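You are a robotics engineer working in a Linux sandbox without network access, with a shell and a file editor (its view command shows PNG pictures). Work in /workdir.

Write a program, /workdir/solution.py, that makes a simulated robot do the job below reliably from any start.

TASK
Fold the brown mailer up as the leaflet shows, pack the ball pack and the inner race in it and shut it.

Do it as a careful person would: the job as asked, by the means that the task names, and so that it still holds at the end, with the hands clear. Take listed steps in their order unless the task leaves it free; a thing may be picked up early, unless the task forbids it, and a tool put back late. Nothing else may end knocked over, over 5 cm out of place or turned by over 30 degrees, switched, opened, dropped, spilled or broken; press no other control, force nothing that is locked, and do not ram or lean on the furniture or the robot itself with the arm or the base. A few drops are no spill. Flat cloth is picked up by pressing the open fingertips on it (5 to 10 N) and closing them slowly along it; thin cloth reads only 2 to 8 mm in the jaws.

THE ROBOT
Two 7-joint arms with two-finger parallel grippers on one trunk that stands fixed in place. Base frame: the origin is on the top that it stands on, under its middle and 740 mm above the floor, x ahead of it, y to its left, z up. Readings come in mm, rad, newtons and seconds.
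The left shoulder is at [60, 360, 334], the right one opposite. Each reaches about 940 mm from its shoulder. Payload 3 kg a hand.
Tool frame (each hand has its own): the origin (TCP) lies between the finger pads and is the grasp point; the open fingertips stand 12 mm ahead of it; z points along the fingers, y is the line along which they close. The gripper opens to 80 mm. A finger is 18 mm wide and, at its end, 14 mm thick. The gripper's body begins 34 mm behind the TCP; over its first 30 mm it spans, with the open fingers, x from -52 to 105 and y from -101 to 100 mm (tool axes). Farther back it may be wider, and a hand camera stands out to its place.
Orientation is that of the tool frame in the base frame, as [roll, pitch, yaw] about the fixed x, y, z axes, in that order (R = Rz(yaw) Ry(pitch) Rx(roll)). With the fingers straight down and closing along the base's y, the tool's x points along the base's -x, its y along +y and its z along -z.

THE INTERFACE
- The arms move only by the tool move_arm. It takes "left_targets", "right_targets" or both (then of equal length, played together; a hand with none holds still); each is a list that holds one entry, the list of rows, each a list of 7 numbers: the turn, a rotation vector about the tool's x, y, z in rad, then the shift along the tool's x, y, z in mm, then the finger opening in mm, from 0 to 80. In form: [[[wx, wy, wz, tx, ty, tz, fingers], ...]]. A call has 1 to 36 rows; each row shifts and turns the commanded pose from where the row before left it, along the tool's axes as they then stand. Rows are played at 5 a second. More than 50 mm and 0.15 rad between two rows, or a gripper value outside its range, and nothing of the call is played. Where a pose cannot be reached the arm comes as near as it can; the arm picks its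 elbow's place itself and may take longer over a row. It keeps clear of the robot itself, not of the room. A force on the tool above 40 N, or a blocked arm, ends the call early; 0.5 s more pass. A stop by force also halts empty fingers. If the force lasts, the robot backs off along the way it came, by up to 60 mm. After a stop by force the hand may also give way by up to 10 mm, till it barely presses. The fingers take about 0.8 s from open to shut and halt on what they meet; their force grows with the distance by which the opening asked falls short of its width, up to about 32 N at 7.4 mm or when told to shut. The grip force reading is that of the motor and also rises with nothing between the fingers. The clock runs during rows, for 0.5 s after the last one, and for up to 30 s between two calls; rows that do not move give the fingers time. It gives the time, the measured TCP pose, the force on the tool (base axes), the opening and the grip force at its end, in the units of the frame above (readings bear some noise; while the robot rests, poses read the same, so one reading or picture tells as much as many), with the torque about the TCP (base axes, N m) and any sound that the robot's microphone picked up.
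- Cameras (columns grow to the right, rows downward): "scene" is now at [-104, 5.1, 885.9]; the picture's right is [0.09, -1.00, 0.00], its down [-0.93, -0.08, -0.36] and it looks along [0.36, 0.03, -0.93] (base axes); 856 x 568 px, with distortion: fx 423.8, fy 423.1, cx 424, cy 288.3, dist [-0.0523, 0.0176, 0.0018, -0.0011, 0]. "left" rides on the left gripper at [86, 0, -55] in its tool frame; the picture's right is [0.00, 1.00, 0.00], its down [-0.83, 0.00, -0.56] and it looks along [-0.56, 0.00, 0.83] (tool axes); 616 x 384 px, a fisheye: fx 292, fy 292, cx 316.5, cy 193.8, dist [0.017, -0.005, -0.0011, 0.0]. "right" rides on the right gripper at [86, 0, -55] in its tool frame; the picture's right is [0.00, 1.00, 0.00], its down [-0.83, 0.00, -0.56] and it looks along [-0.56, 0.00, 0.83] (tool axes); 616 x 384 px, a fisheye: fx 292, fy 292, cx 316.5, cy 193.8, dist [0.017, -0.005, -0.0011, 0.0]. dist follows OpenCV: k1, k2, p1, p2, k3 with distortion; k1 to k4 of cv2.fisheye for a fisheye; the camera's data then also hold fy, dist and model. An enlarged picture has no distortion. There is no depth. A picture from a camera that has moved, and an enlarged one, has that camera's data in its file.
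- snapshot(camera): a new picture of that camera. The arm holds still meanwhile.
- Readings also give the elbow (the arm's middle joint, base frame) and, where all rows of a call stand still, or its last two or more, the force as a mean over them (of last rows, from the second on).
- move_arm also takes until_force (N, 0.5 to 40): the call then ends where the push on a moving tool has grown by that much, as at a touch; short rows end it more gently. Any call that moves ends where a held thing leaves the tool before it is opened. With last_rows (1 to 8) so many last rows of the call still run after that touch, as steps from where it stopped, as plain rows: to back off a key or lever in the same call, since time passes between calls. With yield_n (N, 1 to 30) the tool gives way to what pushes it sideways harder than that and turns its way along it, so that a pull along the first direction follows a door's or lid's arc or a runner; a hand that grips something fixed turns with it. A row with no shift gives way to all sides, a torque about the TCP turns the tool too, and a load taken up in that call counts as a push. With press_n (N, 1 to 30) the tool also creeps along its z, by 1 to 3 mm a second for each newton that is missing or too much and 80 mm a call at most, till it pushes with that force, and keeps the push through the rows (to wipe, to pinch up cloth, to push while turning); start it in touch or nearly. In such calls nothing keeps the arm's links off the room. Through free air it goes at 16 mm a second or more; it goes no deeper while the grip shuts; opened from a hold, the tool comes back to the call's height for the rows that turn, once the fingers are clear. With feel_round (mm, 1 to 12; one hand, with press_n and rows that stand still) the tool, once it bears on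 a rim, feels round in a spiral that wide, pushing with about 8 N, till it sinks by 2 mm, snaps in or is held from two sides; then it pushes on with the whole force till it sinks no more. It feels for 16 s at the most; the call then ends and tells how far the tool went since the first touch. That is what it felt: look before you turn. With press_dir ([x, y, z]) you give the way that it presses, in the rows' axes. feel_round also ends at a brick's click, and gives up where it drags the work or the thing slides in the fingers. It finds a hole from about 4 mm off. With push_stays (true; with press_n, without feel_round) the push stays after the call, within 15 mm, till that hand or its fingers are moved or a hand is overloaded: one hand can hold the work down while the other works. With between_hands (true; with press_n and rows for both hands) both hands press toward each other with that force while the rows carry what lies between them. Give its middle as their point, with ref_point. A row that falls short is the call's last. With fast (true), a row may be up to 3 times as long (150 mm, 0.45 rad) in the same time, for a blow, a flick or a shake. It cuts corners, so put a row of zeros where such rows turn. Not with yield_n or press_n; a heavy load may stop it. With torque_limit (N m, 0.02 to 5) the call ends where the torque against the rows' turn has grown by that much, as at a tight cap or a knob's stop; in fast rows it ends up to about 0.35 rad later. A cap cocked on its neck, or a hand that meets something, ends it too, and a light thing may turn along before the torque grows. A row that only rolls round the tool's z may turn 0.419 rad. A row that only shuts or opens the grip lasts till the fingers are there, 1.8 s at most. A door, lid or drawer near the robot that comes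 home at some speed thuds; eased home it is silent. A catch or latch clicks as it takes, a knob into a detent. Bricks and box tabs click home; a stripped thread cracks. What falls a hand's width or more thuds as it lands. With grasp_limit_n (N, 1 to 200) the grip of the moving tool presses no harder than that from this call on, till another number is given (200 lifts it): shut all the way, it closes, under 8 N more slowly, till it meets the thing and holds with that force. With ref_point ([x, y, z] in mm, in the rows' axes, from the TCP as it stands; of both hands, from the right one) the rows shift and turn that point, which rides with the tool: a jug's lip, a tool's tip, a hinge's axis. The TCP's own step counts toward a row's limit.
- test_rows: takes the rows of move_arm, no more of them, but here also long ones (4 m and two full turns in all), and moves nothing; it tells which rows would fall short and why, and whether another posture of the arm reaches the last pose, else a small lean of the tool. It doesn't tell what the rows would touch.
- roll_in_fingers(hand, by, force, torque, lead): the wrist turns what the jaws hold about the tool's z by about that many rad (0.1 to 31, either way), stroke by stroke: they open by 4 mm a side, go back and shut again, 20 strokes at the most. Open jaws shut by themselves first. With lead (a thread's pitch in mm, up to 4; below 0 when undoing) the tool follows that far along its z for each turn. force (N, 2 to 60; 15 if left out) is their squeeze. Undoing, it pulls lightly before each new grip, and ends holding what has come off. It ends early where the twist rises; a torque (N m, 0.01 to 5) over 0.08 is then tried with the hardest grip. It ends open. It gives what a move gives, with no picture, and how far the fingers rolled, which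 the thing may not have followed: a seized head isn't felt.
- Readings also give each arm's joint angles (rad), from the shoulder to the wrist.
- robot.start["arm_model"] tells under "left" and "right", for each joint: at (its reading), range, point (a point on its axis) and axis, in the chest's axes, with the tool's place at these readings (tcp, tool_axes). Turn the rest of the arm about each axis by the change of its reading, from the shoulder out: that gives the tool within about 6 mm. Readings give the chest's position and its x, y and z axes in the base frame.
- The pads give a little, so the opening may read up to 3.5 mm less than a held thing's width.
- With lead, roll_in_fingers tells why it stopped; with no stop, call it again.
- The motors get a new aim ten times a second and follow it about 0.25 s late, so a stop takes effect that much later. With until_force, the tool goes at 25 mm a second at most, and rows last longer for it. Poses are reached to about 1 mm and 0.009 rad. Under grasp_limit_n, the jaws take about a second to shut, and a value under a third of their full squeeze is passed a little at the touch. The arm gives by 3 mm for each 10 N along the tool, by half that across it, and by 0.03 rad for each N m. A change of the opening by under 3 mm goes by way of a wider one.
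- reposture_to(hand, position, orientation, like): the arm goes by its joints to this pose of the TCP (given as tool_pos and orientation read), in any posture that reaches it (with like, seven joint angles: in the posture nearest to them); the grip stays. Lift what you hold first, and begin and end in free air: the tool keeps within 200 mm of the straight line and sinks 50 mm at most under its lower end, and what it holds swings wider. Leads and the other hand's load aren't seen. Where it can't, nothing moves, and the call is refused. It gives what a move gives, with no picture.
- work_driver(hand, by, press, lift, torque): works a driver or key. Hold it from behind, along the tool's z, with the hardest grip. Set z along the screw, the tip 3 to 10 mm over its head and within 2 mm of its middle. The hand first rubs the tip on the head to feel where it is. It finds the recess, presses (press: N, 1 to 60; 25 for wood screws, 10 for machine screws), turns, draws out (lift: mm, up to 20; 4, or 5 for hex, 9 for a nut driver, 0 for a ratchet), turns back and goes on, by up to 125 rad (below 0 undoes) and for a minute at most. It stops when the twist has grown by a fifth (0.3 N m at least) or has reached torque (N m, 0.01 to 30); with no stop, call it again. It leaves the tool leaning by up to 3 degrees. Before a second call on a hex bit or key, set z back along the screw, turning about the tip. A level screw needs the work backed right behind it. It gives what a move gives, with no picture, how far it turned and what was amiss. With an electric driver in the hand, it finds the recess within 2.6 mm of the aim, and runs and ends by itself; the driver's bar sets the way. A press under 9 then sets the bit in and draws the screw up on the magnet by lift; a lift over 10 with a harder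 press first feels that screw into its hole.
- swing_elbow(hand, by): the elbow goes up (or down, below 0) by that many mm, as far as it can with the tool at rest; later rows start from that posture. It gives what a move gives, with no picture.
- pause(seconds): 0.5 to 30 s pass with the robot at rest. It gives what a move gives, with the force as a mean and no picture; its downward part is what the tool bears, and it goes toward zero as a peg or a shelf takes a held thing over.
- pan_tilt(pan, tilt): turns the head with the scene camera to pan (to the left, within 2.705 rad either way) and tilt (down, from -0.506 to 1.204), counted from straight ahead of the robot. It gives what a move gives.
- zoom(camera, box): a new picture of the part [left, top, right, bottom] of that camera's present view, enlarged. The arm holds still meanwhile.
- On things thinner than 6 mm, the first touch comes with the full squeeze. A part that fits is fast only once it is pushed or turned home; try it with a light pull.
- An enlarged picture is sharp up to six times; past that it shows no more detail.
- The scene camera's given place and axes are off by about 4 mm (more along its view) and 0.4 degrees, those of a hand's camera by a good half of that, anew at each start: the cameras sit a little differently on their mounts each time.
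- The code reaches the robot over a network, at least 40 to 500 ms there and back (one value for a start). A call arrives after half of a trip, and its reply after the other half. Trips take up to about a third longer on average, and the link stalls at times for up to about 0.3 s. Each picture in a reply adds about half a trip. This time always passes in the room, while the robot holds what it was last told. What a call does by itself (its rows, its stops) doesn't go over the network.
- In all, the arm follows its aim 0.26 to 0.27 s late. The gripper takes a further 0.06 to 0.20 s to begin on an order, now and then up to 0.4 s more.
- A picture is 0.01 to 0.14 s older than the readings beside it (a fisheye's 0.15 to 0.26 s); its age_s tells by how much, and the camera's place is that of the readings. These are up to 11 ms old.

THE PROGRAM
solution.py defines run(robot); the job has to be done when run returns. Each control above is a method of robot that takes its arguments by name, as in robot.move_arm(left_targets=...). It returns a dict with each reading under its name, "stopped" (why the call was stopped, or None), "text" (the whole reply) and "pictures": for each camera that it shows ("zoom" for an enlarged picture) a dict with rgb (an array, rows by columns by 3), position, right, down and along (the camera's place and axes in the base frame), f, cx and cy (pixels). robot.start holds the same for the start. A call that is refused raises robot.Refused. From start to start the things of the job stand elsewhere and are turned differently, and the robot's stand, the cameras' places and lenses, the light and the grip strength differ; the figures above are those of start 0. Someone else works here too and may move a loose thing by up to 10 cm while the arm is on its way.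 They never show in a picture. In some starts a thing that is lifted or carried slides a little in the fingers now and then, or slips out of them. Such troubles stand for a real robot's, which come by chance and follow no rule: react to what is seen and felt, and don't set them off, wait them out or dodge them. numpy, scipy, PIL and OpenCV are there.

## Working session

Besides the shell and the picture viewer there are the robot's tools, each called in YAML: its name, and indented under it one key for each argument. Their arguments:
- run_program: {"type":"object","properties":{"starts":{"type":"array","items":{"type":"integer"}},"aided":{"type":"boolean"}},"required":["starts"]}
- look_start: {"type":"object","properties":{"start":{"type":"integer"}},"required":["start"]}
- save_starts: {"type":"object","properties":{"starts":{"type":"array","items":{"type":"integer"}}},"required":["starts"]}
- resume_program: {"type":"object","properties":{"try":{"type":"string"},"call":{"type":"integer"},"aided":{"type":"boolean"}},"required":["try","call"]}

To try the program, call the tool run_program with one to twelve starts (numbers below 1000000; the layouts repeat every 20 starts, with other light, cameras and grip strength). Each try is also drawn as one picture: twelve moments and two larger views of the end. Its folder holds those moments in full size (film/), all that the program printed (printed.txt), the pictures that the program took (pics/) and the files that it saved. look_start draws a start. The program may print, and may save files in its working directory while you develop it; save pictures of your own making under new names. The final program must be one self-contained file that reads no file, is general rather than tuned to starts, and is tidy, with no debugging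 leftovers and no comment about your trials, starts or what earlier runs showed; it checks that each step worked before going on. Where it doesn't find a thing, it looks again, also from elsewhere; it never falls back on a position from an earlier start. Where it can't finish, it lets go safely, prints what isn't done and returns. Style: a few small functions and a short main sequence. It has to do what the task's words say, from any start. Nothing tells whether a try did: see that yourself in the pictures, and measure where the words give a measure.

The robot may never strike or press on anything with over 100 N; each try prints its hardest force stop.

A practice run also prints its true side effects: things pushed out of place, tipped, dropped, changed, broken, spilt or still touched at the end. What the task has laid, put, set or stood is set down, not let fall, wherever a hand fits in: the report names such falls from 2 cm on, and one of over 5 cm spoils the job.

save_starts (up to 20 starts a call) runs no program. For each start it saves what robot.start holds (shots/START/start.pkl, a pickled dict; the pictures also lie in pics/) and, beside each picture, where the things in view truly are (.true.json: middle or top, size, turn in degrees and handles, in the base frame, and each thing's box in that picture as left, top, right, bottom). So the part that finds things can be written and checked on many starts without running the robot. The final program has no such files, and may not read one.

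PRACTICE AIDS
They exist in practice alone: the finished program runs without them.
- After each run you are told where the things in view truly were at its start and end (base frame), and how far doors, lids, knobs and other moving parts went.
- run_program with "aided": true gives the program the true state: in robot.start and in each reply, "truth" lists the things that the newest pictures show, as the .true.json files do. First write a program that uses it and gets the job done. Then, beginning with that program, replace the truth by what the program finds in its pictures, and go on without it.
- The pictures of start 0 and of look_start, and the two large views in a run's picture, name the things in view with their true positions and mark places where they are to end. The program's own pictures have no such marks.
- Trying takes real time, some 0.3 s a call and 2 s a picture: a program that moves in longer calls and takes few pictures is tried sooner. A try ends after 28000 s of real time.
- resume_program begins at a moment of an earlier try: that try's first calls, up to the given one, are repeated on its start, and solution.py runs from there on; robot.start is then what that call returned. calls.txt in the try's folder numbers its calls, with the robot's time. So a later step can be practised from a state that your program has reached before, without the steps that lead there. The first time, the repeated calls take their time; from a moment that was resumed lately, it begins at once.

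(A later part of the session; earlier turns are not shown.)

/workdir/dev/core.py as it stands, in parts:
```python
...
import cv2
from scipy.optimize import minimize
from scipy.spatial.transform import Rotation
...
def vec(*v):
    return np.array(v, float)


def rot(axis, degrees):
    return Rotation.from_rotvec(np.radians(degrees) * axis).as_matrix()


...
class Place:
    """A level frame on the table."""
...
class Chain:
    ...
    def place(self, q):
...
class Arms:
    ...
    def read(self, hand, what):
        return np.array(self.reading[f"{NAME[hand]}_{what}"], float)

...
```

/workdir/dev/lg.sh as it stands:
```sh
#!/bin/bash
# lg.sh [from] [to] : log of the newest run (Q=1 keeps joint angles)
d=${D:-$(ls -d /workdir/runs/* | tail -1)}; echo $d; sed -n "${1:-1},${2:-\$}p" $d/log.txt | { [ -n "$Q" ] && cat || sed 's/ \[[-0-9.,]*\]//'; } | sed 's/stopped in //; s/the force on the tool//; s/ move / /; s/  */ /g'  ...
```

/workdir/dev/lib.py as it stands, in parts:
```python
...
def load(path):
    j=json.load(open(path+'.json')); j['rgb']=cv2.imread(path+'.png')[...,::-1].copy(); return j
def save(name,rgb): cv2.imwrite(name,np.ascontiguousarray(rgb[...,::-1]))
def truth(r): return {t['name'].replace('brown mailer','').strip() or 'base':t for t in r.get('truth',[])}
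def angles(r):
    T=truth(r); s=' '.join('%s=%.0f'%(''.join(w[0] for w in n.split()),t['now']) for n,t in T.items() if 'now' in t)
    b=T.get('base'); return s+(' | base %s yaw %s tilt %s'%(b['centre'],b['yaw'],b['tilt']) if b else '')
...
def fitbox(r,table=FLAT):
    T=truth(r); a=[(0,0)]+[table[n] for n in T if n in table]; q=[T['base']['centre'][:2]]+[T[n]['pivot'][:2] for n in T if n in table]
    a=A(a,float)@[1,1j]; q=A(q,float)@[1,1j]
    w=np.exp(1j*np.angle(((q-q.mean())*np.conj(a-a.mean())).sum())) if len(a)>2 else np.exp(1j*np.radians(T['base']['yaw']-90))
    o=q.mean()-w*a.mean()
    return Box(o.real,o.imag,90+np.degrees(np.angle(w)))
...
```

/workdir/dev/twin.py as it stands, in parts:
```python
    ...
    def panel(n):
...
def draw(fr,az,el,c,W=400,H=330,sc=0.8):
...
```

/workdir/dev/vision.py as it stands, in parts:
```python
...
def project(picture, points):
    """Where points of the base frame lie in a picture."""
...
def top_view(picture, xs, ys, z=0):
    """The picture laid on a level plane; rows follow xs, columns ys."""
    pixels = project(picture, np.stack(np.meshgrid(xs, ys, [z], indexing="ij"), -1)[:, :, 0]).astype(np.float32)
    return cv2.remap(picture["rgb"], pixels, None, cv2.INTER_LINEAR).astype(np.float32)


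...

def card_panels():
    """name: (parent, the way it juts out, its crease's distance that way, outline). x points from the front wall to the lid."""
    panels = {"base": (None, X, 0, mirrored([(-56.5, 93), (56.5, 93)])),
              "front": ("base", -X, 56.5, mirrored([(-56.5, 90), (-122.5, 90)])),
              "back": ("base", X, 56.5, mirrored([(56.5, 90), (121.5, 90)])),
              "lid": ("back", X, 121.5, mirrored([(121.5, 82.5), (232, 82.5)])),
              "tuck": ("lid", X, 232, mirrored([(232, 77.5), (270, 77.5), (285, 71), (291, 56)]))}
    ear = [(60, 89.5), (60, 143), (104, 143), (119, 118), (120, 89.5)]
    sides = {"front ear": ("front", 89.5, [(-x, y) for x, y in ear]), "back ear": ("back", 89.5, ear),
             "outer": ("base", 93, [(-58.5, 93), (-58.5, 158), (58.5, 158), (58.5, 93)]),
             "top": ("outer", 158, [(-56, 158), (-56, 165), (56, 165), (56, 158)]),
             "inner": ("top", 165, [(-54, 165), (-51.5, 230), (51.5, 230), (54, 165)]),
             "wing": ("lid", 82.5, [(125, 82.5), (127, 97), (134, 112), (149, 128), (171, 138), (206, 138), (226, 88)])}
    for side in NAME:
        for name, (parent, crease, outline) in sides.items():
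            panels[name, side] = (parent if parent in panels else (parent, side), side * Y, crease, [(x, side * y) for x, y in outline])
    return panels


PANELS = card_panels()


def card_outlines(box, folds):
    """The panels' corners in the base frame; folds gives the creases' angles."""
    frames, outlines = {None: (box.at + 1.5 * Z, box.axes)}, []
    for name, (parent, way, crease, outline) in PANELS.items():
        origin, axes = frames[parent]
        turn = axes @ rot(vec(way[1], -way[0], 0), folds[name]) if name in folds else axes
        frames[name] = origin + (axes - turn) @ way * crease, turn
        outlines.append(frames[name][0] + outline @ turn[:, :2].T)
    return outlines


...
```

```bash
cd /workdir/dev; D=/workdir/runs/051_start52 ./lg.sh 121 140 | sed -E 's/ r p\[[^]]*\]//' | cut -c1-200; grep -h "stopped\|passed its" /workdir/runs/051_start{38,41}/log.txt | cut -c1-260
```

```text
/workdir/runs/051_start52
121 273 roll_in:228 l p[387.2,93.6,49.8] F[-2,0,0] g52.7 F[0,2,0] g3.0 | lo90 lt69 li74 lfe90 lbe90 F89 B82 rbe-17 @351,15,2 y242 t0
122 274 seat:204 l p[384.4,89.0,40.1] F[-1,0,0] g35.7 F[1,1,1]T0.16 g3.0 | li85 lo90 lfe90 lt69 lbe90 F89 B82 rbe-17 @351,14,2 y242 t0
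123 276 seat:205 l p[388.0,95.8,39.9] F[1,0,3]T0.19 g9.7 F[-2,-2,1] g3.0 | li112 lo90 lfe90 lt68 lbe90 F90 B82 rbe-17 @351,14,2 y242 t0
124 277 seat:206 l p[387.9,94.5,39.7] F[3,5,6]T0.43 g9.4 F[-4,-4,2]T0.29 g3.0 | li112 lo90 lfe90 lt68 lbe90 F90 B82 rbe-17 @350,13,2 y242 t0
125 281 seat:207 l p[389.5,96.0,35.8] F[-2,2,21]T0.17 g9.2 F[0,0,1] g3.0 | li110 lo90 lfe90 lt71 lbe90 F89 B82 rbe-17 @351,14,2 y242 t0
126 282 seat:208 l p[389.6,95.9,35.8] F[-3,3,20]T0.30 g9.1 F[1,-1,1] g3.0 | li109 lo90 lfe90 lt71 lbe90 F89 B82 rbe-17 @351,14,2 y242 t0
127 285 seat:209 l p[389.3,95.2,36.3] F[0,-1,2] g24.2 F[1,0,0] g2.9 | lo89 li103 lfe90 lt67 lbe89 F89 B83 rbe-17 @351,14,2 y242 t0
128 288 seat:210 l p[420.0,156.0,272.0] F[1,0,0] g40.4 F[0,0,0] g3.0 | F89 rbe-17 B82 lfe86 li65 @351,14,2 y242 t0
129 291 repo right_back_w:218 l p[559.5,157.2,149.3] F[0,0,0] g40.4 | F89 rbe-17 B82 lfe86 lt40 @351,14,2 y242 t0
130 292 right_back_w:219 l p[470.7,49.9,39.6] F[2,0,2]T0.16 g0.1 F[-2,-1,1] g2.9 | lbe82 F90 lo56 B82 li65 lt45 lfe87 @351,13,2 y242 t0
131 297 right_back_w:220 l p[470.5,48.7,40.2] F[0,1,0] g0.1 F[0,0,0] g2.9 | lbe86 F89 lo58 B87 li65 lt40 lfe87 @351,14,2 y242 t0
132 299 right_back_w:221 l p[559.9,157.7,150.1] F[0,0,0] g0.1 F[0,0,0] g3.0 | F89 rbe-17 B87 lfe86 lt40 @351,14,2 y242 t0
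133 302 repo roll_in:233 l p[439.0,191.3,241.6] F[0,1,0] g0.1 | F89 rbe-17 B87 lfe86 lbe84 @351,14,2 y242 t0
134 306 roll_in:234 l p[393.0,97.7,60.7] F[10,18,28]T1.01 g56.6 F[-5,-7,3]T0.24 g3.0 | li-42 lfe86 lt149 lo47 lbe85 F90 B87 rbe-17 @350,10,2 y241 t0
135 306 seat:204 l p[394.5,98.4,61.9] F[2,3,5] g53.6 F[0,-4,1]T0.17 g3.0 row 2 (left hand): passed its limit at 53 | li-8 lt120 lfe86 lo44 lbe83 F90 B87 rbe-17 @349,7,2 y240 t0
136 309 seat:204 l p[395.5,98.3,61.6] F[1,5,6] g50.6 F[-1,-2,1]T0.27 g3.0 row 12 (left hand): passed its limit at 42 | li-10 lt122 lo44 lfe86 lbe87 F89 B86 rbe-17 @349,7,2 y241 t0
137 312 seat:204 l p[395.7,97.6,60.7] F[1,6,3]T0.23 g52.8 F[-1,-2,0]T0.16 g3.0 row 13 (left hand): passed its limit at 41 | li-10 lt123 lo43 lfe86 lbe87 F89 B86 rbe-17 @349,7,2 y241 t0
138 0 snap | li-10 lt122 lo44 lfe86 lbe89 F89 B86 rbe-17 @349,7,2 y241 t0
139 0 zoom 2.06 times; it has an f, cx and cy of its own | li-10 lt122 lo44 lfe86 lbe89 F89 B86 rbe-17 @349,7,2 y241 t0
50 80 move hold_down:46 l p[334.0,-57.7,16.9] F[0,0,0] g59.7  stopped in row 9 (left hand): the force on the tool changed by as much as w |  @339,-18,2 y92 t0
54 93 move raise_front_:68 l p[333.5,-59.1,17.1] F[-1,1,2] g59.4  r p[411.1,-91.8,57.7] F[2,-1,-1] g0.0  stopped in row 27 (left hand): the force on the tool passed its limit at 40 | F72 @318,-17,2 y89 t0
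75 140 move hold_down:46 r p[284.2,60.0,15.1] F[0,0,0] g60.4  stopped in row 9 (right hand): the force on the tool changed by as much as  | F48 @309,51,2 y271 t0
83 163 move hold_down:46 r p[313.0,-146.6,15.6] F[0,0,-1] g72.4  stopped in row 8 (right hand): the force on the tool changed by as much as  | B32 @310,52,2 y271 t0
219 459 move fold_flap:162 l p[298.5,-33.7,39.0] F[0,1,2]T0.34 g2.8  r p[437.3,-60.7,126.4] F[-1,0,2] g5.7  stopped in row 6 (right hand): the held thing left the tool; the commanded  | F90 rw168 rt82 li97 lo90 lt82 ri97 ro90 B91 lbe90 @352,-14,2 y298 t0
220 460 move fold_flap:162 l p[298.3,-33.8,39.0] F[-1,2,1]T0.39 g2.8  r p[437.7,-60.6,126.5] F[0,-1,-1] g5.8  stopped in row 2 (right hand): the held thing left the tool; the commanded  | F90 rw169 rt82 li97 lo90 lt82 ri97 ro90 B91 lbe90 @352,-14,2 y298 t0
244 505 move fold_flap:162 l p[437.0,60.0,127.8] F[0,0,0] g5.9  r p[297.0,35.1,38.8] F[-2,0,4]T0.25 g2.7  stopped in row 6 (left hand): the held thing left the tool; the commanded p | F90 lw169 lt82 ri97 lbe90 ro90 rt82 li97 lo90 B90 @351,16,2 y242 t0
245 506 move fold_flap:162 l p[437.3,60.0,127.6] F[0,0,0] g5.6  r p[297.0,35.1,38.8] F[1,0,0]T0.24 g2.7  stopped in row 2 (left hand): the held thing left the tool; the commanded p | F90 lw170 lt82 ri97 lbe90 ro90 rt82 li97 lo90 B90 @351,16,2 y242 t0
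59 88 move hold_down:46 l p[340.5,-48.1,16.6] F[-1,0,1] g59.9  stopped in row 9 (left hand): the force on the tool changed by as much as w |  @345,-7,2 y93 t0
83 145 move hold_down:46 r p[278.7,62.3,15.3] F[-2,0,0] g59.9  stopped in row 8 (right hand): the force on the tool changed by as much as  | F53 @303,52,2 y271 t0
91 168 move hold_down:46 r p[305.8,-145.5,15.6] F[0,0,0] g71.8  stopped in row 8 (right hand): the force on the tool changed by as much as  | B32 @304,52,2 y271 t0
158 328 move fold_flap:162 l p[271.0,16.7,40.1] F[-1,0,2] g2.6  r p[439.8,-66.6,44.5] F[1,1,1] g13.2  stopped in row 7 (right hand): the held thing left the tool; the commanded  | rbe158 lfe90 li98 lo90 F89 lt81 rfe86 B91 lbe90 @352,-14,2 y298 t0
186 382 move carry:282 r p[348.0,-361.6,33.4] F[-1,-1,0] g80.0  stopped in row 6 (right hand): the force on the tool passed its limit at 40 | ro90 rbe90 rt82 ri97 B91 F89 lt81 lo90 @325,1,2 y270 t0
260 493 move fold_flap:162 l p[297.5,-35.0,38.0] F[1,0,0]T0.19 g2.8  r p[437.8,-59.2,126.7] F[0,0,0] g6.3  stopped in row 7 (right hand): the held thing left the tool; the commanded  | F90 rw168 rt82 li99 lo90 lt81 ri97 ro90 B89 lbe90 @351,-16,2 y298 t0
261 494 move fold_flap:162 l p[297.3,-34.9,38.0] F[0,-1,0] g2.8  r p[438.1,-59.6,126.7] F[0,0,0] g6.2  stopped in row 3 (right hand): the held thing left the tool; the commanded  | F90 rw168 rt82 li99 lo90 lt81 ri97 ro90 B89 lbe90 @351,-16,2 y298 t0
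262 495 move fold_flap:162 l p[297.4,-34.9,38.0] F[1,0,0]T0.36 g2.7  r p[438.1,-59.8,126.9] F[0,0,0] g5.8  stopped in row 3 (right hand): the held thing left the tool; the commanded  | F90 rw169 rt82 li99 lo90 lt81 ri97 ro90 B89 lbe90 @351,-16,2 y298 t0
```

```bash
cd /workdir/runs/051_start41; python - <<'E'
import json,glob
for f in sorted(glob.glob('look*.json')):
    j=json.load(open(f))
    T={t['name']:t for t in j['truth'] or []}
    r=T.get('inner race')
    if 'pack' in j['tag']: print(f,j['tag'],j['camera'],bool(j['zoom']),r and r['centre'])
E
sed -n 183,190p calls.txt | cut -c1-200; ls pics | head -5; ls film
```

```text
look035.json packing/item scene False [346.0, -361.0, 10.0]
look036.json packing/box/flat_blank scene False [346.0, -361.0, 10.0]
look037.json packing/box/flat_blank scene True [346.0, -361.0, 10.0]
look038.json packing/pack/carry/item_below right False [346.0, -361.0, 10.0]
look039.json packing/item scene False [329.0, -284.0, 10.0]
look040.json packing/box/flat_blank scene False [329.0, -284.0, 10.0]
look041.json packing/box/flat_blank scene True [329.0, -284.0, 10.0]
look042.json packing/pack/carry/item_below right False [329.0, -284.0, 10.0]
look043.json packing/item scene False [313.0, -27.0, 13.0]
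look044.json packing/box/flat_blank scene False [313.0, -27.0, 13.0]
look045.json packing/box/flat_blank scene True [313.0, -27.0, 13.0]
look046.json packing/item scene False [313.0, -27.0, 13.0]
look047.json packing/box/flat_blank scene False [313.0, -27.0, 13.0]
look048.json packing/box/flat_blank scene True [313.0, -27.0, 13.0]
look049.json packing/park/carry/item_below left False [313.0, -27.0, 13.0]
look050.json packing/item scene False [313.0, -27.0, 13.0]
look051.json packing/box/flat_blank scene False [313.0, -27.0, 13.0]
look052.json packing/box/flat_blank scene True [313.0, -27.0, 13.0]
look053.json packing/park/carry/item_below left False [313.0, -27.0, 13.0]
look054.json packing/item scene False [313.0, -27.0, 13.0]
look055.json packing/box/flat_blank scene False [313.0, -27.0, 13.0]
look056.json packing/box/flat_blank scene True [313.0, -27.0, 13.0]
look057.json packing/pack/carry/item_below left False [313.0, -27.0, 13.0]
look058.json packing/item scene False [313.0, -27.0, 13.0]
look059.json packing/box/flat_blank scene False [313.0, -27.0, 13.0]
look060.json packing/box/flat_blank scene True [313.0, -27.0, 13.0]
183 374.6 s snapshot
184 374.8 s zoom
185 376.0 s test_rows
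186 378.3 s reposture_to
187 379.7 s move_arm
188 379.8 s snapshot
189 381.5 s move_arm
190 384.3 s move_arm
000_left.json
000_left.png
000_right.json
000_right.png
000_scene.json
00_0s.png
01_31s.png
02_60s.png
03_101s.png
04_160s.png
05_245s.png
06_318s.png
07_391s.png
08_413s.png
09_446s.png
10_467s.png
11_495s.png
```

```bash
cd /workdir/dev
cat > looks.py <<'E'
import glob,json,sys
from vision import *
import lib
def load(f):
    p=lib.load(f[:-5]); p['file']=f[len('/workdir/runs/'):-5]; p['T']=lib.truth(p) if p.get('truth') else {}; return p
def run_looks(d): return [load(f) for f in sorted(glob.glob(d+'/look*.json'))]
RUNS=sorted(glob.glob('/workdir/runs/05[01]_start*'))
def sheet(ims,cols,w,out='/workdir/pics/m.png'):
    ims=[cv2.resize(np.ascontiguousarray(i),(w,int(w*ims[0].shape[0]/ims[0].shape[1])),interpolation=cv2.INTER_AREA) for i in ims]
    ims+=[ims[0]*0]*(-len(ims)%cols); lib.save(out,np.vstack([np.hstack(ims[i:i+cols]) for i in range(0,len(ims),cols)]))
E
python - <<'E'
from looks import *
L=run_looks('/workdir/runs/051_start47')
for p in L: print(p['file'][-3:],p['tag'],p['camera'],p['zoom'],p['rgb'].shape[:2],end=' | ')
Z=[p['rgb'] for p in L if p['zoom']]
sheet(Z[-16:][::1],4,400)
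E
```

```text
001 flat_blank scene None (568, 856) | 002 flat_blank scene [254, 173, 622, 551] (569, 856) | 003 calibrate/flat_blank scene None (568, 856) | 004 calibrate/flat_blank scene [254, 173, 622, 551] (569, 856) | 005 calibrate right None (384, 616) | 006 calibrate right None (384, 616) | 007 aside left None (384, 616) | 008 aside right None (384, 616) | 009 clear_table/item scene None (568, 856) | 010 clear_table/item scene None (568, 856) | 011 clear_table/park/carry/item_below left None (384, 616) | 012 bring_to_edge/flat_blank scene None (568, 856) | 013 bring_to_edge/flat_blank scene [254, 173, 622, 551] (569, 856) | 014 bring_to_edge/flat_blank scene None (568, 856) | 015 bring_to_edge/flat_blank scene [254, 173, 622, 551] (569, 856) | 016 bring_to_edge/flat_blank scene None (568, 856) | 017 bring_to_edge/flat_blank scene [254, 173, 622, 551] (569, 856) | 018 walls/flat_blank scene None (568, 856) | 019 walls/flat_blank scene [254, 173, 622, 551] (569, 856) | 020 walls/flat_blank scene None (568, 856) | 021 walls/flat_blank scene [274, 173, 621, 478] (569, 856) | 022 walls/box/flat_blank scene None (568, 856) | 023 walls/box/flat_blank scene [274, 173, 621, 478] (569, 856) | 024 side/box/flat_blank scene None (568, 856) | 025 side/box/flat_blank scene [274, 173, 621, 478] (569, 856) | 026 side/box/flat_blank scene None (568, 856) | 027 side/box/flat_blank scene [274, 173, 621, 478] (569, 856) | 028 side left None (384, 616) | 029 side/box/flat_blank scene None (568, 856) | 030 side/box/flat_blank scene [274, 173, 621, 478] (569, 856) | 031 side/box/flat_blank scene None (568, 856) | 032 side/box/flat_blank scene [274, 173, 621, 478] (569, 856) | 033 side right None (384, 616) | 034 packing/item scene None (568, 856) | 035 packing/box/flat_blank scene None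 (568, 856) | 036 packing/box/flat_blank scene [274, 173, 621, 478] (569, 856) | 037 packing/pack/carry/item_below right None (384, 616) | 038 packing/item scene None (568, 856) | 039 packing/box/flat_blank scene None (568, 856) | 040 packing/box/flat_blank scene [274, 173, 621, 478] (569, 856) | 041 packing/item scene None (568, 856) | 042 packing/box/flat_blank scene None (568, 856) | 043 packing/box/flat_blank scene [274, 173, 621, 478] (569, 856) | 044 packing/pack/carry/item_below left None (384, 616) | 045 packing/item scene None (568, 856) | 046 packing/box/flat_blank scene None (568, 856) | 047 packing/box/flat_blank scene [274, 173, 621, 478] (569, 856) | 048 wing/box/flat_blank scene None (568, 856) | 049 wing/box/flat_blank scene [274, 173, 621, 478] (569, 856) | 050 wing/box/flat_blank scene None (568, 856) | 051 wing/box/flat_blank scene [274, 173, 621, 478] (569, 856) | 052 wing/box/flat_blank scene None (568, 856) | 053 wing/box/flat_blank scene [274, 173, 621, 478] (569, 856) | 054 wing/box/flat_blank scene None (568, 856) | 055 wing/box/flat_blank scene [274, 173, 621, 478] (569, 856) | 056 closing/box/flat_blank scene None (568, 856) | 057 closing/box/flat_blank scene [274, 173, 621, 478] (569, 856) | 058 closing/box/flat_blank scene None (568, 856) | 059 closing/box/flat_blank scene [274, 173, 621, 478] (569, 856) | 060 box/flat_blank scene None (568, 856) | 061 box/flat_blank scene [274, 173, 621, 478] (569, 856) | 
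```

View /workdir/pics/m.png

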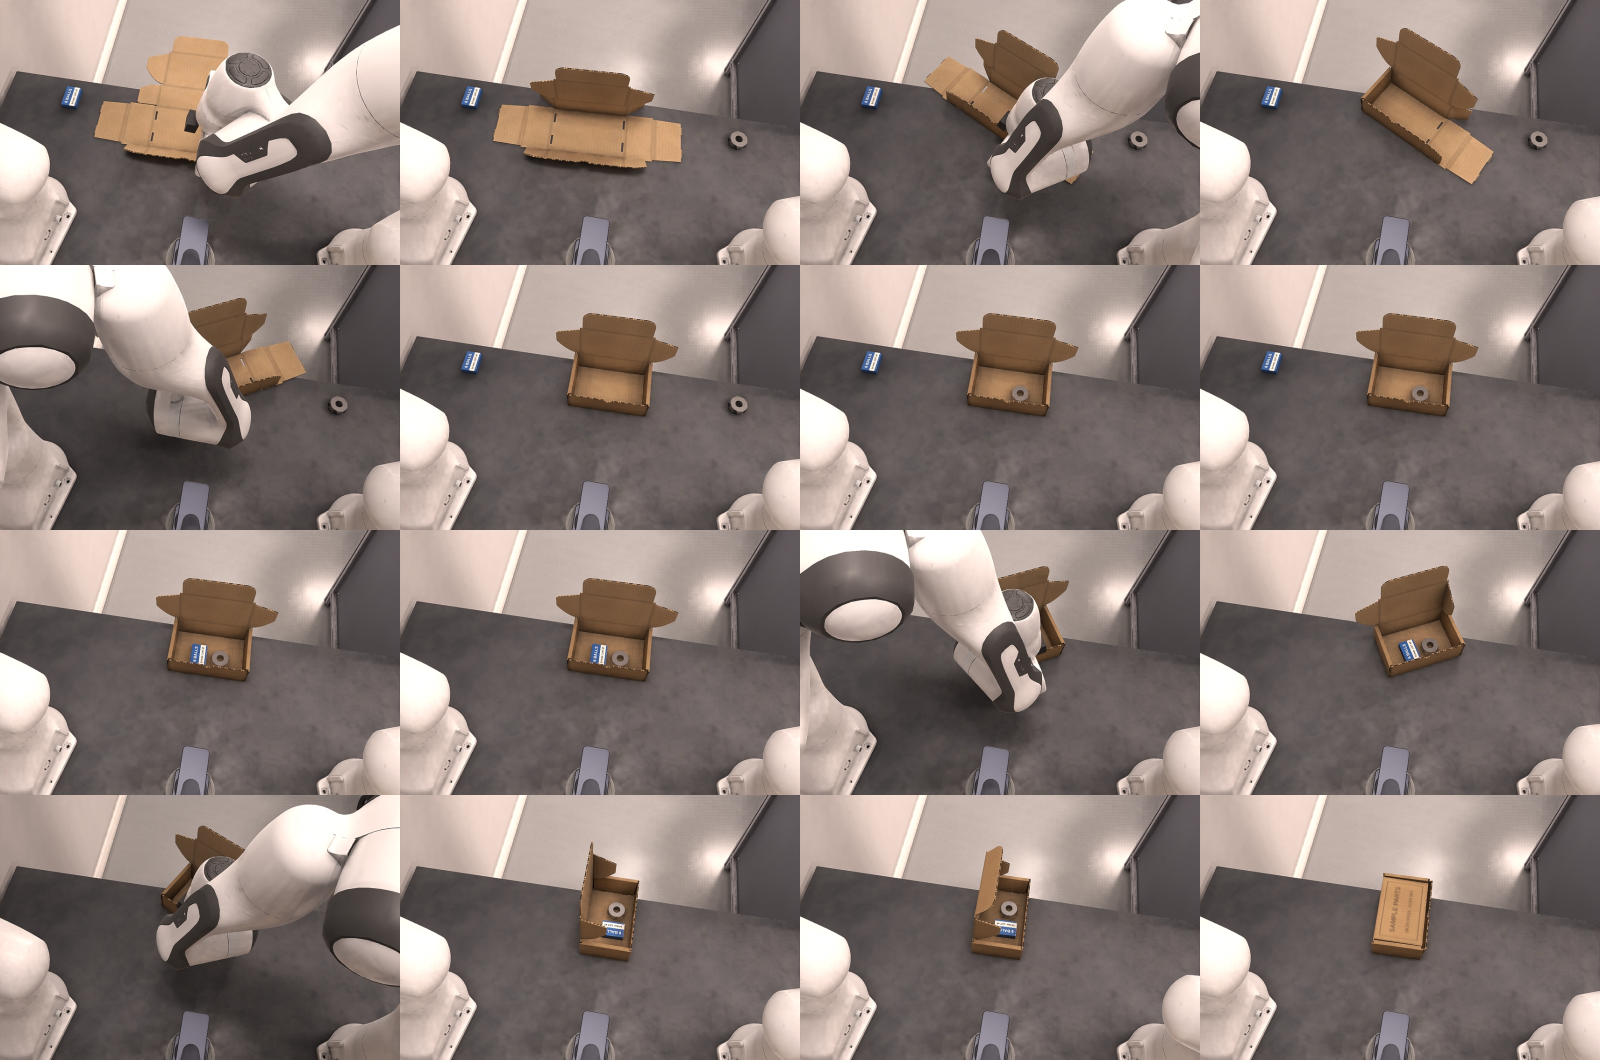

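```bash
cd /workdir/dev; python - <<'E'
from looks import *
ims=[]
for r in ('051_start28','051_start41','050_start70','051_start38'):
    L=run_looks('/workdir/runs/'+r)
    ims+=[p['rgb'] for p in L if p['tag']=='calibrate'][:1]+[p['rgb'] for p in L if p['tag']=='aside'][1:]+[p['rgb'] for p in L if 'item_below' in p['tag']][:2]
sheet(ims,4,400)
E
```

```text
(no output)
```

View /workdir/pics/m.png

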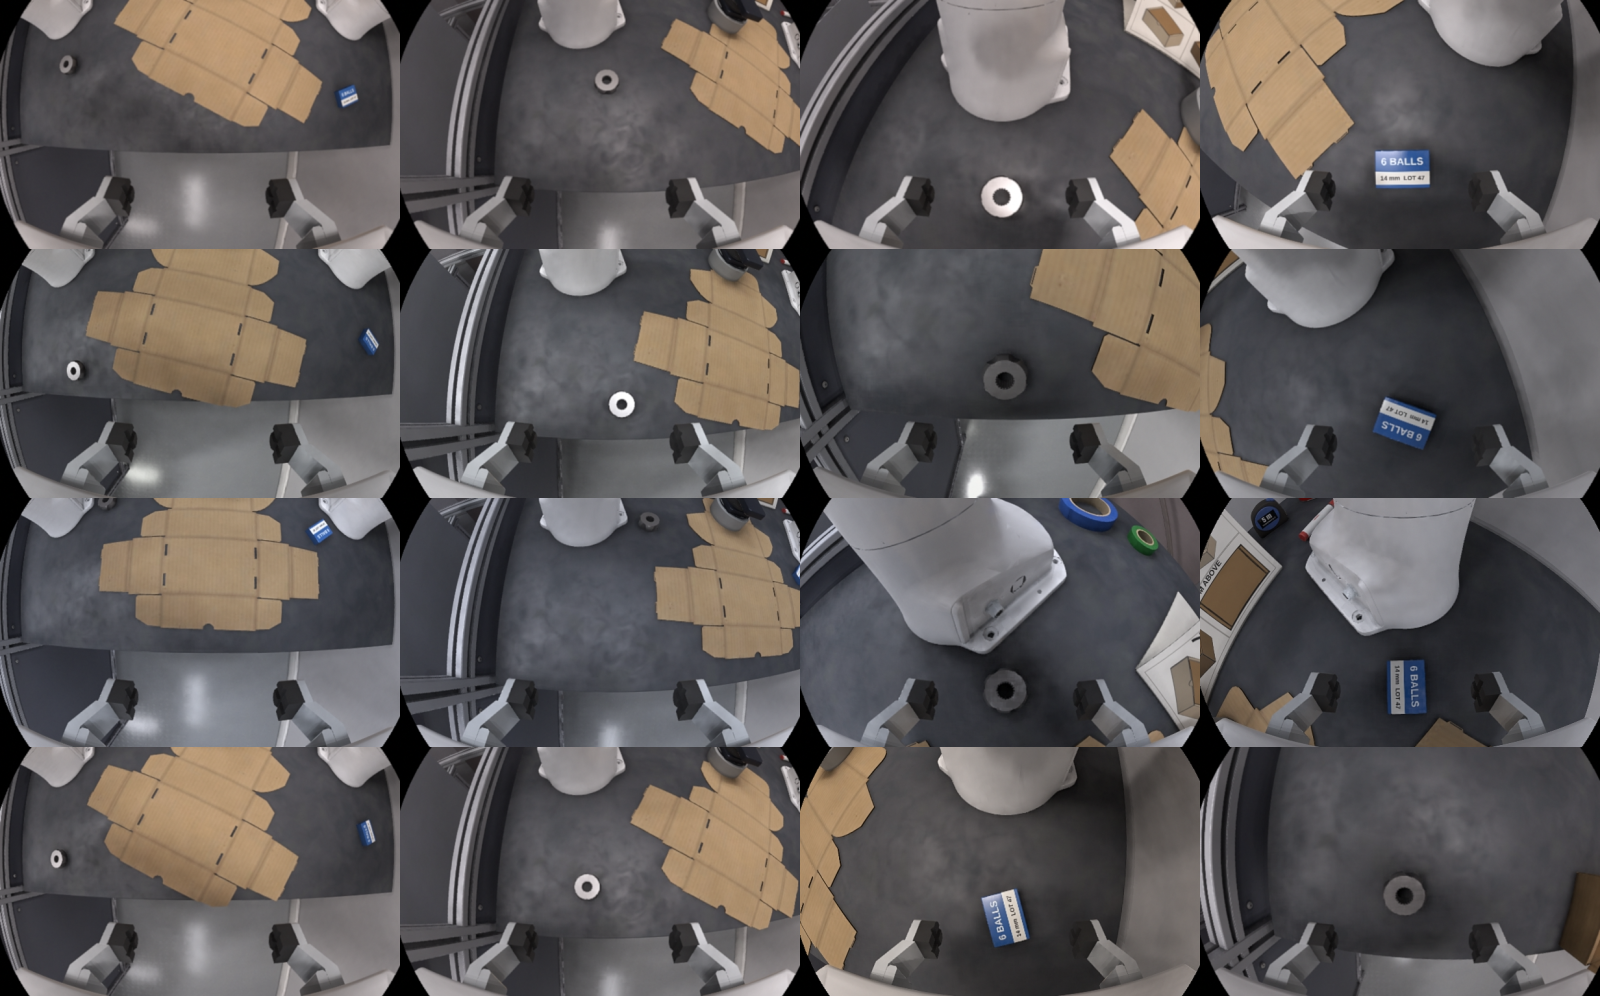

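```bash
cd /workdir/dev; cp vision.py vision_v1.py; python - <<'E'
s=open('vision.py').read()
a=s.index('def card_outlines')
s=s[:a]+'''def card_solids(box, folds):
    """The corners of each panel, in the base frame; folds gives the creases' angles."""
    frames, solids = {None: (box.at + 1.5 * Z, box.axes)}, []
    for name, (parent, way, crease, outline) in PANELS.items():
        origin, axes = frames[parent]
        turn = axes @ rot(vec(way[1], -way[0], 0) * -1, -folds[name]) if folds.get(name) else axes
        frames[name] = origin + (axes - turn) @ way * crease, turn
        solids.append(frames[name][0] + outline @ turn.T)
    return solids


def balanced(picture):
    """The picture's colours, with the grey table as 1, 1, 1."""
    table = top_view(picture, np.arange(60, 380, 8), np.arange(-480, 480, 8)).reshape(-1, 3)
    table = table[table.min(1) > 8]
    table = table[table.sum(1) < np.percentile(table.sum(1), 45)]
    return cv2.GaussianBlur(picture["rgb"].astype(np.float32), (0, 0), 0.7) / np.median(table, 0)


def brown(picture):
    """1 where the picture is brown, -1 where it is not."""
    red, _, blue = np.moveaxis(balanced(picture), 2, 0)
    return np.clip(((red - blue) / (red + blue + 0.2) - 0.13) / 0.06, -1, 1)


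def silhouette(picture, solids, scale=1):
    shape = np.zeros(np.multiply(picture["rgb"].shape[:2], scale), np.uint8)
    pixels = np.round(16 * ((project(picture, np.vstack(solids)) + 0.5) * scale - 0.5)).astype(np.int32)
    for corners in np.split(pixels, np.cumsum([len(solid) for solid in solids[:-1]])):
        cv2.fillConvexPoly(shape, cv2.convexHull(corners), 255, cv2.LINE_AA, 4)
    return shape


def best_cover(marks, draw, sizes):
    """The changes, of about the given sizes, with which the drawn shape covers the marks best."""
    best = np.zeros(len(sizes))
    for share in 1, 0.3, 0.1:
        simplex = best + np.vstack([0 * best, share * np.diag(sizes)])
        best = minimize(lambda v: -cv2.sumElems(cv2.multiply(marks, draw(v), dtype=cv2.CV_32F))[0] / 255, best, method="Nelder-Mead",
                        options={"initial_simplex": simplex, "xatol": 0.15, "fatol": 2}).x
    return best


def fit_card(picture, box, folds, free=(), reach=10):
    """The place, and the angles of the free creases, that cover the brown best."""
    def state(v):
        return Place(*box.at[:2] + v[:2], box.heading + v[2]), {**folds, **{n: folds.get(n, 0) + a for n, a in zip(free, v[3:])}}

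    return state(best_cover(brown(picture), lambda v: silhouette(picture, card_solids(*state(v))), [reach, reach, reach / 2] + [10] * len(free)))
'''
s=s.replace('''    return panels


PANELS''','''    return {name: (*panel[:3], slab(panel[3], -1.5, 1.5)) for name, panel in panels.items()}


PANELS''').replace('''def card_panels''','''def slab(outline, *heights):
    """Points round the rim of a flat solid."""
    rim = np.linspace(outline, np.roll(outline, -1, 0), 2, endpoint=False).reshape(-1, 2)
    return np.array([(*p, z) for z in heights for p in rim])


def card_panels''').replace("rot(vec(way[1], -way[0], 0) * -1, -folds[name])","rot(np.cross(way, Z), folds[name])")
open('vision.py','w').write(s)
E
cat >> looks.py <<'E'
def true_box(p):
    B=lib.fitbox(p,lib.PIV); return Place(B.o[0],B.o[1],np.degrees(np.arctan2(B.R[1,0],B.R[0,0]))+180)
TN={'front wall':'front','back wall':'back','lid':'lid','tuck flap':'tuck'}
for n,s in (('left',1),('right',-1)):
    TN.update({n+' front ear':('front ear',s),n+' back ear':('back ear',s),n+' outer wall':('outer',s),n+' wall top':('top',s),n+' inner wall':('inner',s),n+' lid wing':('wing',s)})
def true_folds(p): return {TN[n]:t['now'] for n,t in p['T'].items() if n in TN}
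def err(b,t): return np.r_[(b.at-t.at)[:2],(b.heading-t.heading+180)%360-180]
np.set_printoptions(precision=1,suppress=True,linewidth=200)
E
cat > v3.py <<'E'
from looks import *
import time
for r in RUNS:
    L=run_looks(r); H=[p for p in L if p['tag']=='calibrate']; Z_=[p for p in L if p['zoom']][0]; t=true_box(Z_)
    g=Place(t.at[0]+6,t.at[1]-5,t.heading+2); t0=time.time()
    e=[err(fit_card(p,g,{})[0],t) for p in H+[Z_]]
    print(r[-11:],e[0],e[1],'mean',(e[0]+e[1])/2,'scene',e[2],'%.1fs'%(time.time()-t0))
E
python v3.py
```

```text
050_start21 [-3.6  3.   0.1] [0.7 0.5 0.1] mean [-1.5  1.7  0.1] scene [ 7.6 -4.6  0. ] 2.4s
050_start27 [-2.8  4.  -0. ] [-1.9 -0.1 -0.1] mean [-2.3  1.9 -0. ] scene [ 3.7  4.2 -0.5] 2.0s
050_start32 [-4.2 -2.5 -0.3] [ 0.3  0.6 -0.4] mean [-2.  -0.9 -0.4] scene [ 1.4 -4.  -0.5] 2.4s
050_start35 [1.9 4.8 0.6] [-2.4 -0.8  0.6] mean [-0.3  2.   0.6] scene [ 7.2 -1.8  0.5] 2.8s
050_start70 [ 2.7 -0.1  0.2] [-2.7  0.1  0.2] mean [-0.  -0.   0.2] scene [0.4 4.2 0.7] 1.9s
051_start25 [-4.5  3.7  0.6] [ 1.8 -1.1  0.3] mean [-1.3  1.3  0.4] scene [-8.  -4.5  0.8] 2.1s
051_start28 [-0.3 -4.5 -0.5] [-2.6  4.8 -0.5] mean [-1.5  0.2 -0.5] scene [0.9 1.9 0. ] 2.1s
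051_start33 [-4.1 -0.9  0.5] [0.9 1.8 0.5] mean [-1.6  0.4  0.5] scene [-3.8  3.7  0.7] 2.5s
051_start38 [-1.1 -2.6 -0. ] [-1.7  0.2  0.1] mean [-1.4 -1.2  0. ] scene [-10.6  -0.4  -0.6] 2.4s
051_start39 [-1.9  2.5  0.5] [-1.   0.4  0.4] mean [-1.4  1.4  0.5] scene [ 1.6 -4.8 -0. ] 2.9s
051_start41 [-3.1 -1.1  0.1] [0.2 1.3 0.1] mean [-1.4  0.1  0.1] scene [-2.3  8.1  0.3] 3.5s
051_start47 [-1.8  1.3 -0.3] [ 1.1  0.7 -0.3] mean [-0.4  1.  -0.3] scene [ 8.7  6.7 -0.3] 3.1s
051_start52 [-0.1  3.3 -0.3] [-1.1  0.9 -0.2] mean [-0.6  2.1 -0.3] scene [-2.1 -0.7 -0.3] 2.2s
```

```bash
cd /workdir/dev; python - <<'E'
s=open('vision.py').read()
a=s.index('def silhouette')
s=s[:a]+'''def silhouette(picture, solids):
    shape = np.zeros(picture["rgb"].shape[:2], np.uint8)
    for solid in solids:
        cv2.fillConvexPoly(shape, cv2.convexHull(np.round(16 * project(picture, solid)).astype(np.int32)), 255, cv2.LINE_AA, 4)
    return shape


def distances(marks):
    """How many pixels each point lies outside the part where the marks are over zero."""
    fine = np.uint8(cv2.resize(np.float32(marks), None, fx=3, fy=3) > 0)
    outside, inside = (cv2.distanceTransform(part, cv2.DIST_L2, 5) for part in (1 - fine, fine))
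    return cv2.resize(outside - inside, marks.shape[::-1], interpolation=cv2.INTER_AREA) / 3


def sample(image, pixels, beyond=50):
    return map_coordinates(image, pixels.T[::-1], order=1, cval=beyond)


def match_rims(marks, views, spreads, widths=(8, 3, 1, 0.6)):
    """The changes v, of about the given spreads, that lay the rims of views(v), pairs of picture and solids, on the rims of the marks."""
    fields, count = [distances(part) for part in marks], len(spreads)
    spreads = np.hstack([spreads, [0.7] * len(marks)])

    def misses(v, rims, width):
        parts = zip(fields, views(v[:count]), rims, v[count:])
        miss = np.hstack([sample(field, project(picture, np.vstack(solids)[rim])) + blur for field, (picture, solids), rim, blur in parts])
        return np.hstack([width * np.tanh(miss / width), v / spreads])

    v = 0 * spreads
    for width in widths:
        rims = [sample(cv2.blur(silhouette(picture, solids), (5, 5)), project(picture, np.vstack(solids)), 255) < 200 for picture, solids in views(v[:count])]
        v = least_squares(misses, v, x_scale=spreads, args=(rims, 2 * width), ftol=1e-3, max_nfev=12).x
    return v[:count]


def moved(place, v):
    return Place(*place.at[:2] + v[:2], place.heading + v[2])


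def remounted(picture, v):
    """The picture with its camera shifted (mm) and turned (degrees) along its own axes."""
    axes = np.transpose([picture[a] for a in ("right", "down", "along")])
    right, down, along = (axes @ rot(v[3:], 1)).T
    return {**picture, "position": picture["position"] + axes @ v[:3], "right": right, "down": down, "along": along}


def fit_card(picture, box, folds, free=()):
    """The place, and the angles of the free creases, that suit the picture best."""
    def state(v):
        return moved(box, v), {**folds, **{name: folds.get(name, 0) + by for name, by in zip(free, v[3:])}}

    return state(match_rims([brown(picture)], lambda v: [(picture, card_solids(*state(v)))], [30, 30, 15] + [15] * len(free)))


def calibrate(scene, hand_pictures, box):
    """How the scene camera and the hand's camera sit on their mounts, from pictures of the flat blank."""
    def views(v):
        solids = card_solids(moved(box, v), {})
        return [(remounted(scene, v[3:9]), solids)] + [(remounted(picture, v[9:]), solids) for picture in hand_pictures]

    v = match_rims([brown(picture) for picture in (scene, *hand_pictures)], views, [30, 30, 15] + 2 * [3, 3, 4, 0.3, 0.3, 0.3])
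    return moved(box, v), v[3:9], v[9:]
'''
s=s.replace('''    rim = np.linspace(outline, np.roll(outline, -1, 0), 2, endpoint=False).reshape(-1, 2)
''','''    sides = zip(outline, np.roll(outline, -1, 0))
    rim = np.vstack([np.linspace(a, b, 1 + int(np.linalg.norm(b - a) / 9), endpoint=False) for a, b in sides])
''')
open('vision.py','w').write(s)
s=open('core.py').read()
s=s.replace("from scipy.optimize import minimize","from scipy.ndimage import map_coordinates\nfrom scipy.optimize import least_squares, minimize")
open('core.py','w').write(s)
E
cat > v3.py <<'E'
from looks import *
import time,pickle
C={}
for r in RUNS:
    L=run_looks(r); H=[p for p in L if p['tag']=='calibrate']; A=[p for p in L if p['tag']=='aside' and p['camera']=='right']; Z_=[p for p in L if p['zoom']][0]; t=true_box(Z_)
    g=Place(t.at[0]+6,t.at[1]-5,t.heading+2); t0=time.time()
    b2=calibrate(Z_,H,g)[0]; b,vs,vh=calibrate(Z_,H+A,g); C[r]=vs,vh
    print(r[-11:],err(b2,t),err(b,t),vs[:3],np.round(vs[3:],2).tolist(),vh[:3],np.round(vh[3:],2).tolist(),'%.1fs'%(time.time()-t0))
pickle.dump(C,open('/tmp/cal.pkl','wb'))
print({k:np.round(Z_[k],3).tolist() for k in('along','right')},{k:np.round(L[0][k],3).tolist() for k in('along','right')})
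E
python v3.py
```

```text
050_start21 [ 2.6 -1.4  1.9] [ 2.3 -0.2  0. ] [-0.1 -0.1  1.2] [-0.28, -0.25, -0.01] [-0.1  0.1  0. ] [-0.87, -0.4, 0.1] 4.2s
050_start27 [ 5.3 -4.9  1.4] [ 5.4 -4.2 -0.6] [-0.1 -0.   1.4] [0.17, 0.55, 0.07] [0.1 0.1 1.8] [-0.36, -0.26, 0.17] 3.3s
050_start32 [ 3.7 -4.5 -0.5] [ 3.5 -3.9 -0.9] [-0.  -0.   0.4] [0.2, 0.05, 0.31] [-0.   0.4 -0.1] [-0.92, -0.09, 0.5] 3.6s
050_start35 [ 4.  -3.8  1.3] [ 4.5 -3.5  0.2] [-0.1  0.1  0.4] [-0.12, 0.14, 0.29] [-0.3 -0.  -0.1] [0.19, -0.06, 0.26] 4.8s
050_start70 [ 1.1 -2.8  1.7] [ 3.3 -3.5  0.3] [-0.1  0.3 -0.1] [0.26, 0.42, 0.35] [-0.2  0.   2.1] [0.06, -0.3, -0.18] 5.3s
051_start25 [ 5.7 -4.3  1.7] [ 4.7 -4.1  0.3] [-0.   0.1 -0.5] [0.78, 0.26, 0.4] [-0.   0.   1.2] [-0.62, -0.33, 0.02] 3.0s
051_start28 [ 5.2 -4.4  1.2] [ 4.5 -4.6 -0.2] [-0.   0.3 -0.1] [0.24, 0.42, 0.13] [-0.1  0.4  1.3] [-0.29, 0.15, -0.08] 3.8s
051_start33 [ 1.4 -1.2  1. ] [ 0.7 -2.6  0.5] [ 0.  -0.1 -0.5] [0.28, 0.38, 0.02] [-0.2  0.1  1.5] [-0.58, -0.11, -0.0] 3.8s
051_start38 [ 0.6 -2.7  1.5] [ 3.9 -4.   0.1] [-0.   0.3 -0.1] [0.79, 0.27, -0.76] [-0.4  0.3  0.4] [-0.65, -0.11, 0.08] 3.8s
051_start39 [ 4.3 -4.1  1.3] [ 4.1 -4.   0.2] [-0.1  0.2  0.6] [0.18, -0.08, -0.24] [-0.1  0.   1. ] [-0.45, -0.51, 0.01] 4.0s
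051_start41 [-0.1 -0.8  1.5] [ 0.9 -2.4  0.2] [-0.3  0.2  0.1] [0.16, 0.64, -0.12] [-0.2  0.3  0.3] [-0.47, -0.03, -0.14] 3.3s
051_start47 [ 5.5 -4.8  1.1] [ 5.1 -4.  -0.6] [-0.5  0.   0.7] [-0.26, 0.68, 0.09] [-0.4  0.   2.1] [-0.5, -0.44, 0.03] 3.3s
051_start52 [ 3.8 -4.1  0.1] [ 3.9 -3.1 -0.9] [0.1 0.1 0. ] [0.41, 0.23, 0.4] [-0.3  0.  -0. ] [-0.25, -0.46, 0.45] 3.4s
{'along': [0.419, 0.07, -0.905], 'right': [0.164, -0.986, 0.0]} {'along': [0.419, 0.07, -0.905], 'right': [0.164, -0.986, 0.0]}
```

```bash
cd /workdir/dev; sed -i 's/order=1, cval=beyond)/float, order=1, cval=beyond)/' vision.py; python v3.py
```

```text
050_start21 [-1.   2.   0.1] [-1.2  2.3 -0.2] [-3.5  4.2 -2.4] [-0.18, -0.21, 0.25] [-0.9  1.3  1.5] [-0.13, -0.04, 0.31] 1.8s
050_start27 [-1.2  1.4 -0.4] [-0.8  1.6 -0.4] [  1.6   1.6 -11.3] [-0.04, 0.11, -0.1] [-0.8  1.  -2.2] [0.09, -0.17, 0.13] 1.4s
050_start32 [-1.9 -1.  -0.4] [-1.3 -0.6 -0.8] [-1.9  2.1 -5.2] [0.16, -0.12, 0.3] [1.  0.7 0.1] [-0.23, 0.03, 0.51] 1.4s
050_start35 [1.2 0.2 0.5] [1.4 0.3 0.5] [ 0.4  2.8 -3.8] [-0.1, -0.12, 0.14] [-2.1 -0.1 -7.2] [0.28, -0.07, 0.01] 1.4s
050_start70 [ 1.2 -0.5  0.5] [ 1.  -0.2  0.3] [-0.2  1.9  2.2] [0.18, 0.23, 0.37] [-0.2 -1.7  3.6] [0.2, 0.07, -0.09] 1.4s
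051_start25 [-0.1 -0.5  0.6] [0.2 0.3 0.4] [-0.7 -0.1  6.7] [0.57, 0.04, 0.42] [-2.   3.4 -3.5] [-0.0, -0.1, -0.02] 1.5s
051_start28 [-1.1 -0.2 -0.2] [-0.8  0.1 -0.3] [-0.9  1.2 -5.6] [0.04, 0.2, 0.3] [ 4.9 -1.5 -1.4] [-0.05, -0.03, -0.14] 2.3s
051_start33 [-1.4  0.3  0.6] [-1.1  0.5  0.3] [-1.7 -1.1 -7.1] [0.24, 0.34, 0.25] [0.8 1.1 0.2] [-0.15, 0.03, 0.15] 2.2s
051_start38 [-1.1 -0.5 -0.3] [-1.2 -0.5 -0.3] [ 0.  -0.4  2.4] [0.52, 0.05, -0.28] [ 2.2  0.  -2.7] [-0.02, -0.11, 0.33] 1.5s
051_start39 [-0.4  1.5  0.3] [-0.4  0.9  0.6] [-0.3  1.9 -2.3] [0.02, -0.32, -0.58] [-0.5  0.4  0.4] [-0.02, -0.09, -0.15] 1.8s
051_start41 [-1.1  0.4  0.2] [-1.2  0.2  0.2] [ 0.9  1.7 -6.8] [0.17, 0.39, -0.06] [ 1.5  0.7 -1.3] [-0.14, -0.01, -0.15] 1.5s
051_start47 [ 0.7  1.  -0.4] [ 1.1  0.9 -0.3] [ 0.7  3.  -5.4] [-0.19, 0.22, -0.05] [-0.   1.3  1.8] [0.01, -0.01, -0.1] 1.5s
051_start52 [ 0.5  1.5 -0.3] [ 0.6  1.9 -0.6] [-3.1  1.  -4.3] [0.35, 0.07, 0.15] [-1.5  0.6 -0.7] [0.1, -0.0, 0.33] 1.4s
{'along': [0.419, 0.07, -0.905], 'right': [0.164, -0.986, 0.0]} {'along': [0.419, 0.07, -0.905], 'right': [0.164, -0.986, 0.0]}
```

```bash
cd /workdir/dev; cat > v4.py <<'E'
from looks import *
acc=0;n=0;acc2=0
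xs=np.arange(-140,310,0.5); ys=np.arange(-250,250,0.5); G=np.stack(np.meshgrid(xs,ys,[3],indexing='ij'),-1)[:,:,0]
for r in RUNS:
    L=run_looks(r); H=[p for p in L if p['tag']=='calibrate']; A=[p for p in L if p['tag']=='aside' and p['camera']=='right']; Z_=[p for p in L if p['zoom']][0]; t=true_box(Z_)
    b,vs,vh=calibrate(Z_,H+A,t)
    p=remounted(Z_,vs); px=project(p,b.at+G@b.axes.T).astype(np.float32)
    im=cv2.remap(balanced(Z_).astype(np.float32),px,None,cv2.INTER_LINEAR); acc=np.dstack([acc,im[...,0]-im[...,2]]) if n else im[...,0]-im[...,2]; n+=1
m=np.percentile(acc,70,axis=2); m=np.clip(m/np.percentile(m,95)*230,0,255).astype(np.uint8); m=cv2.cvtColor(m,cv2.COLOR_GRAY2RGB)
for s in card_solids(Place(0,0,0),{}):
    for x,y,z in s:
        if z>2: cv2.circle(m,(int(round((y+250)*2*16)),int(round((x+140)*2*16))),16,(255,0,0),-1,cv2.LINE_AA,4)
lib.save('/workdir/pics/m.png',m)
E
python v4.py
```

```text
(no output)
```

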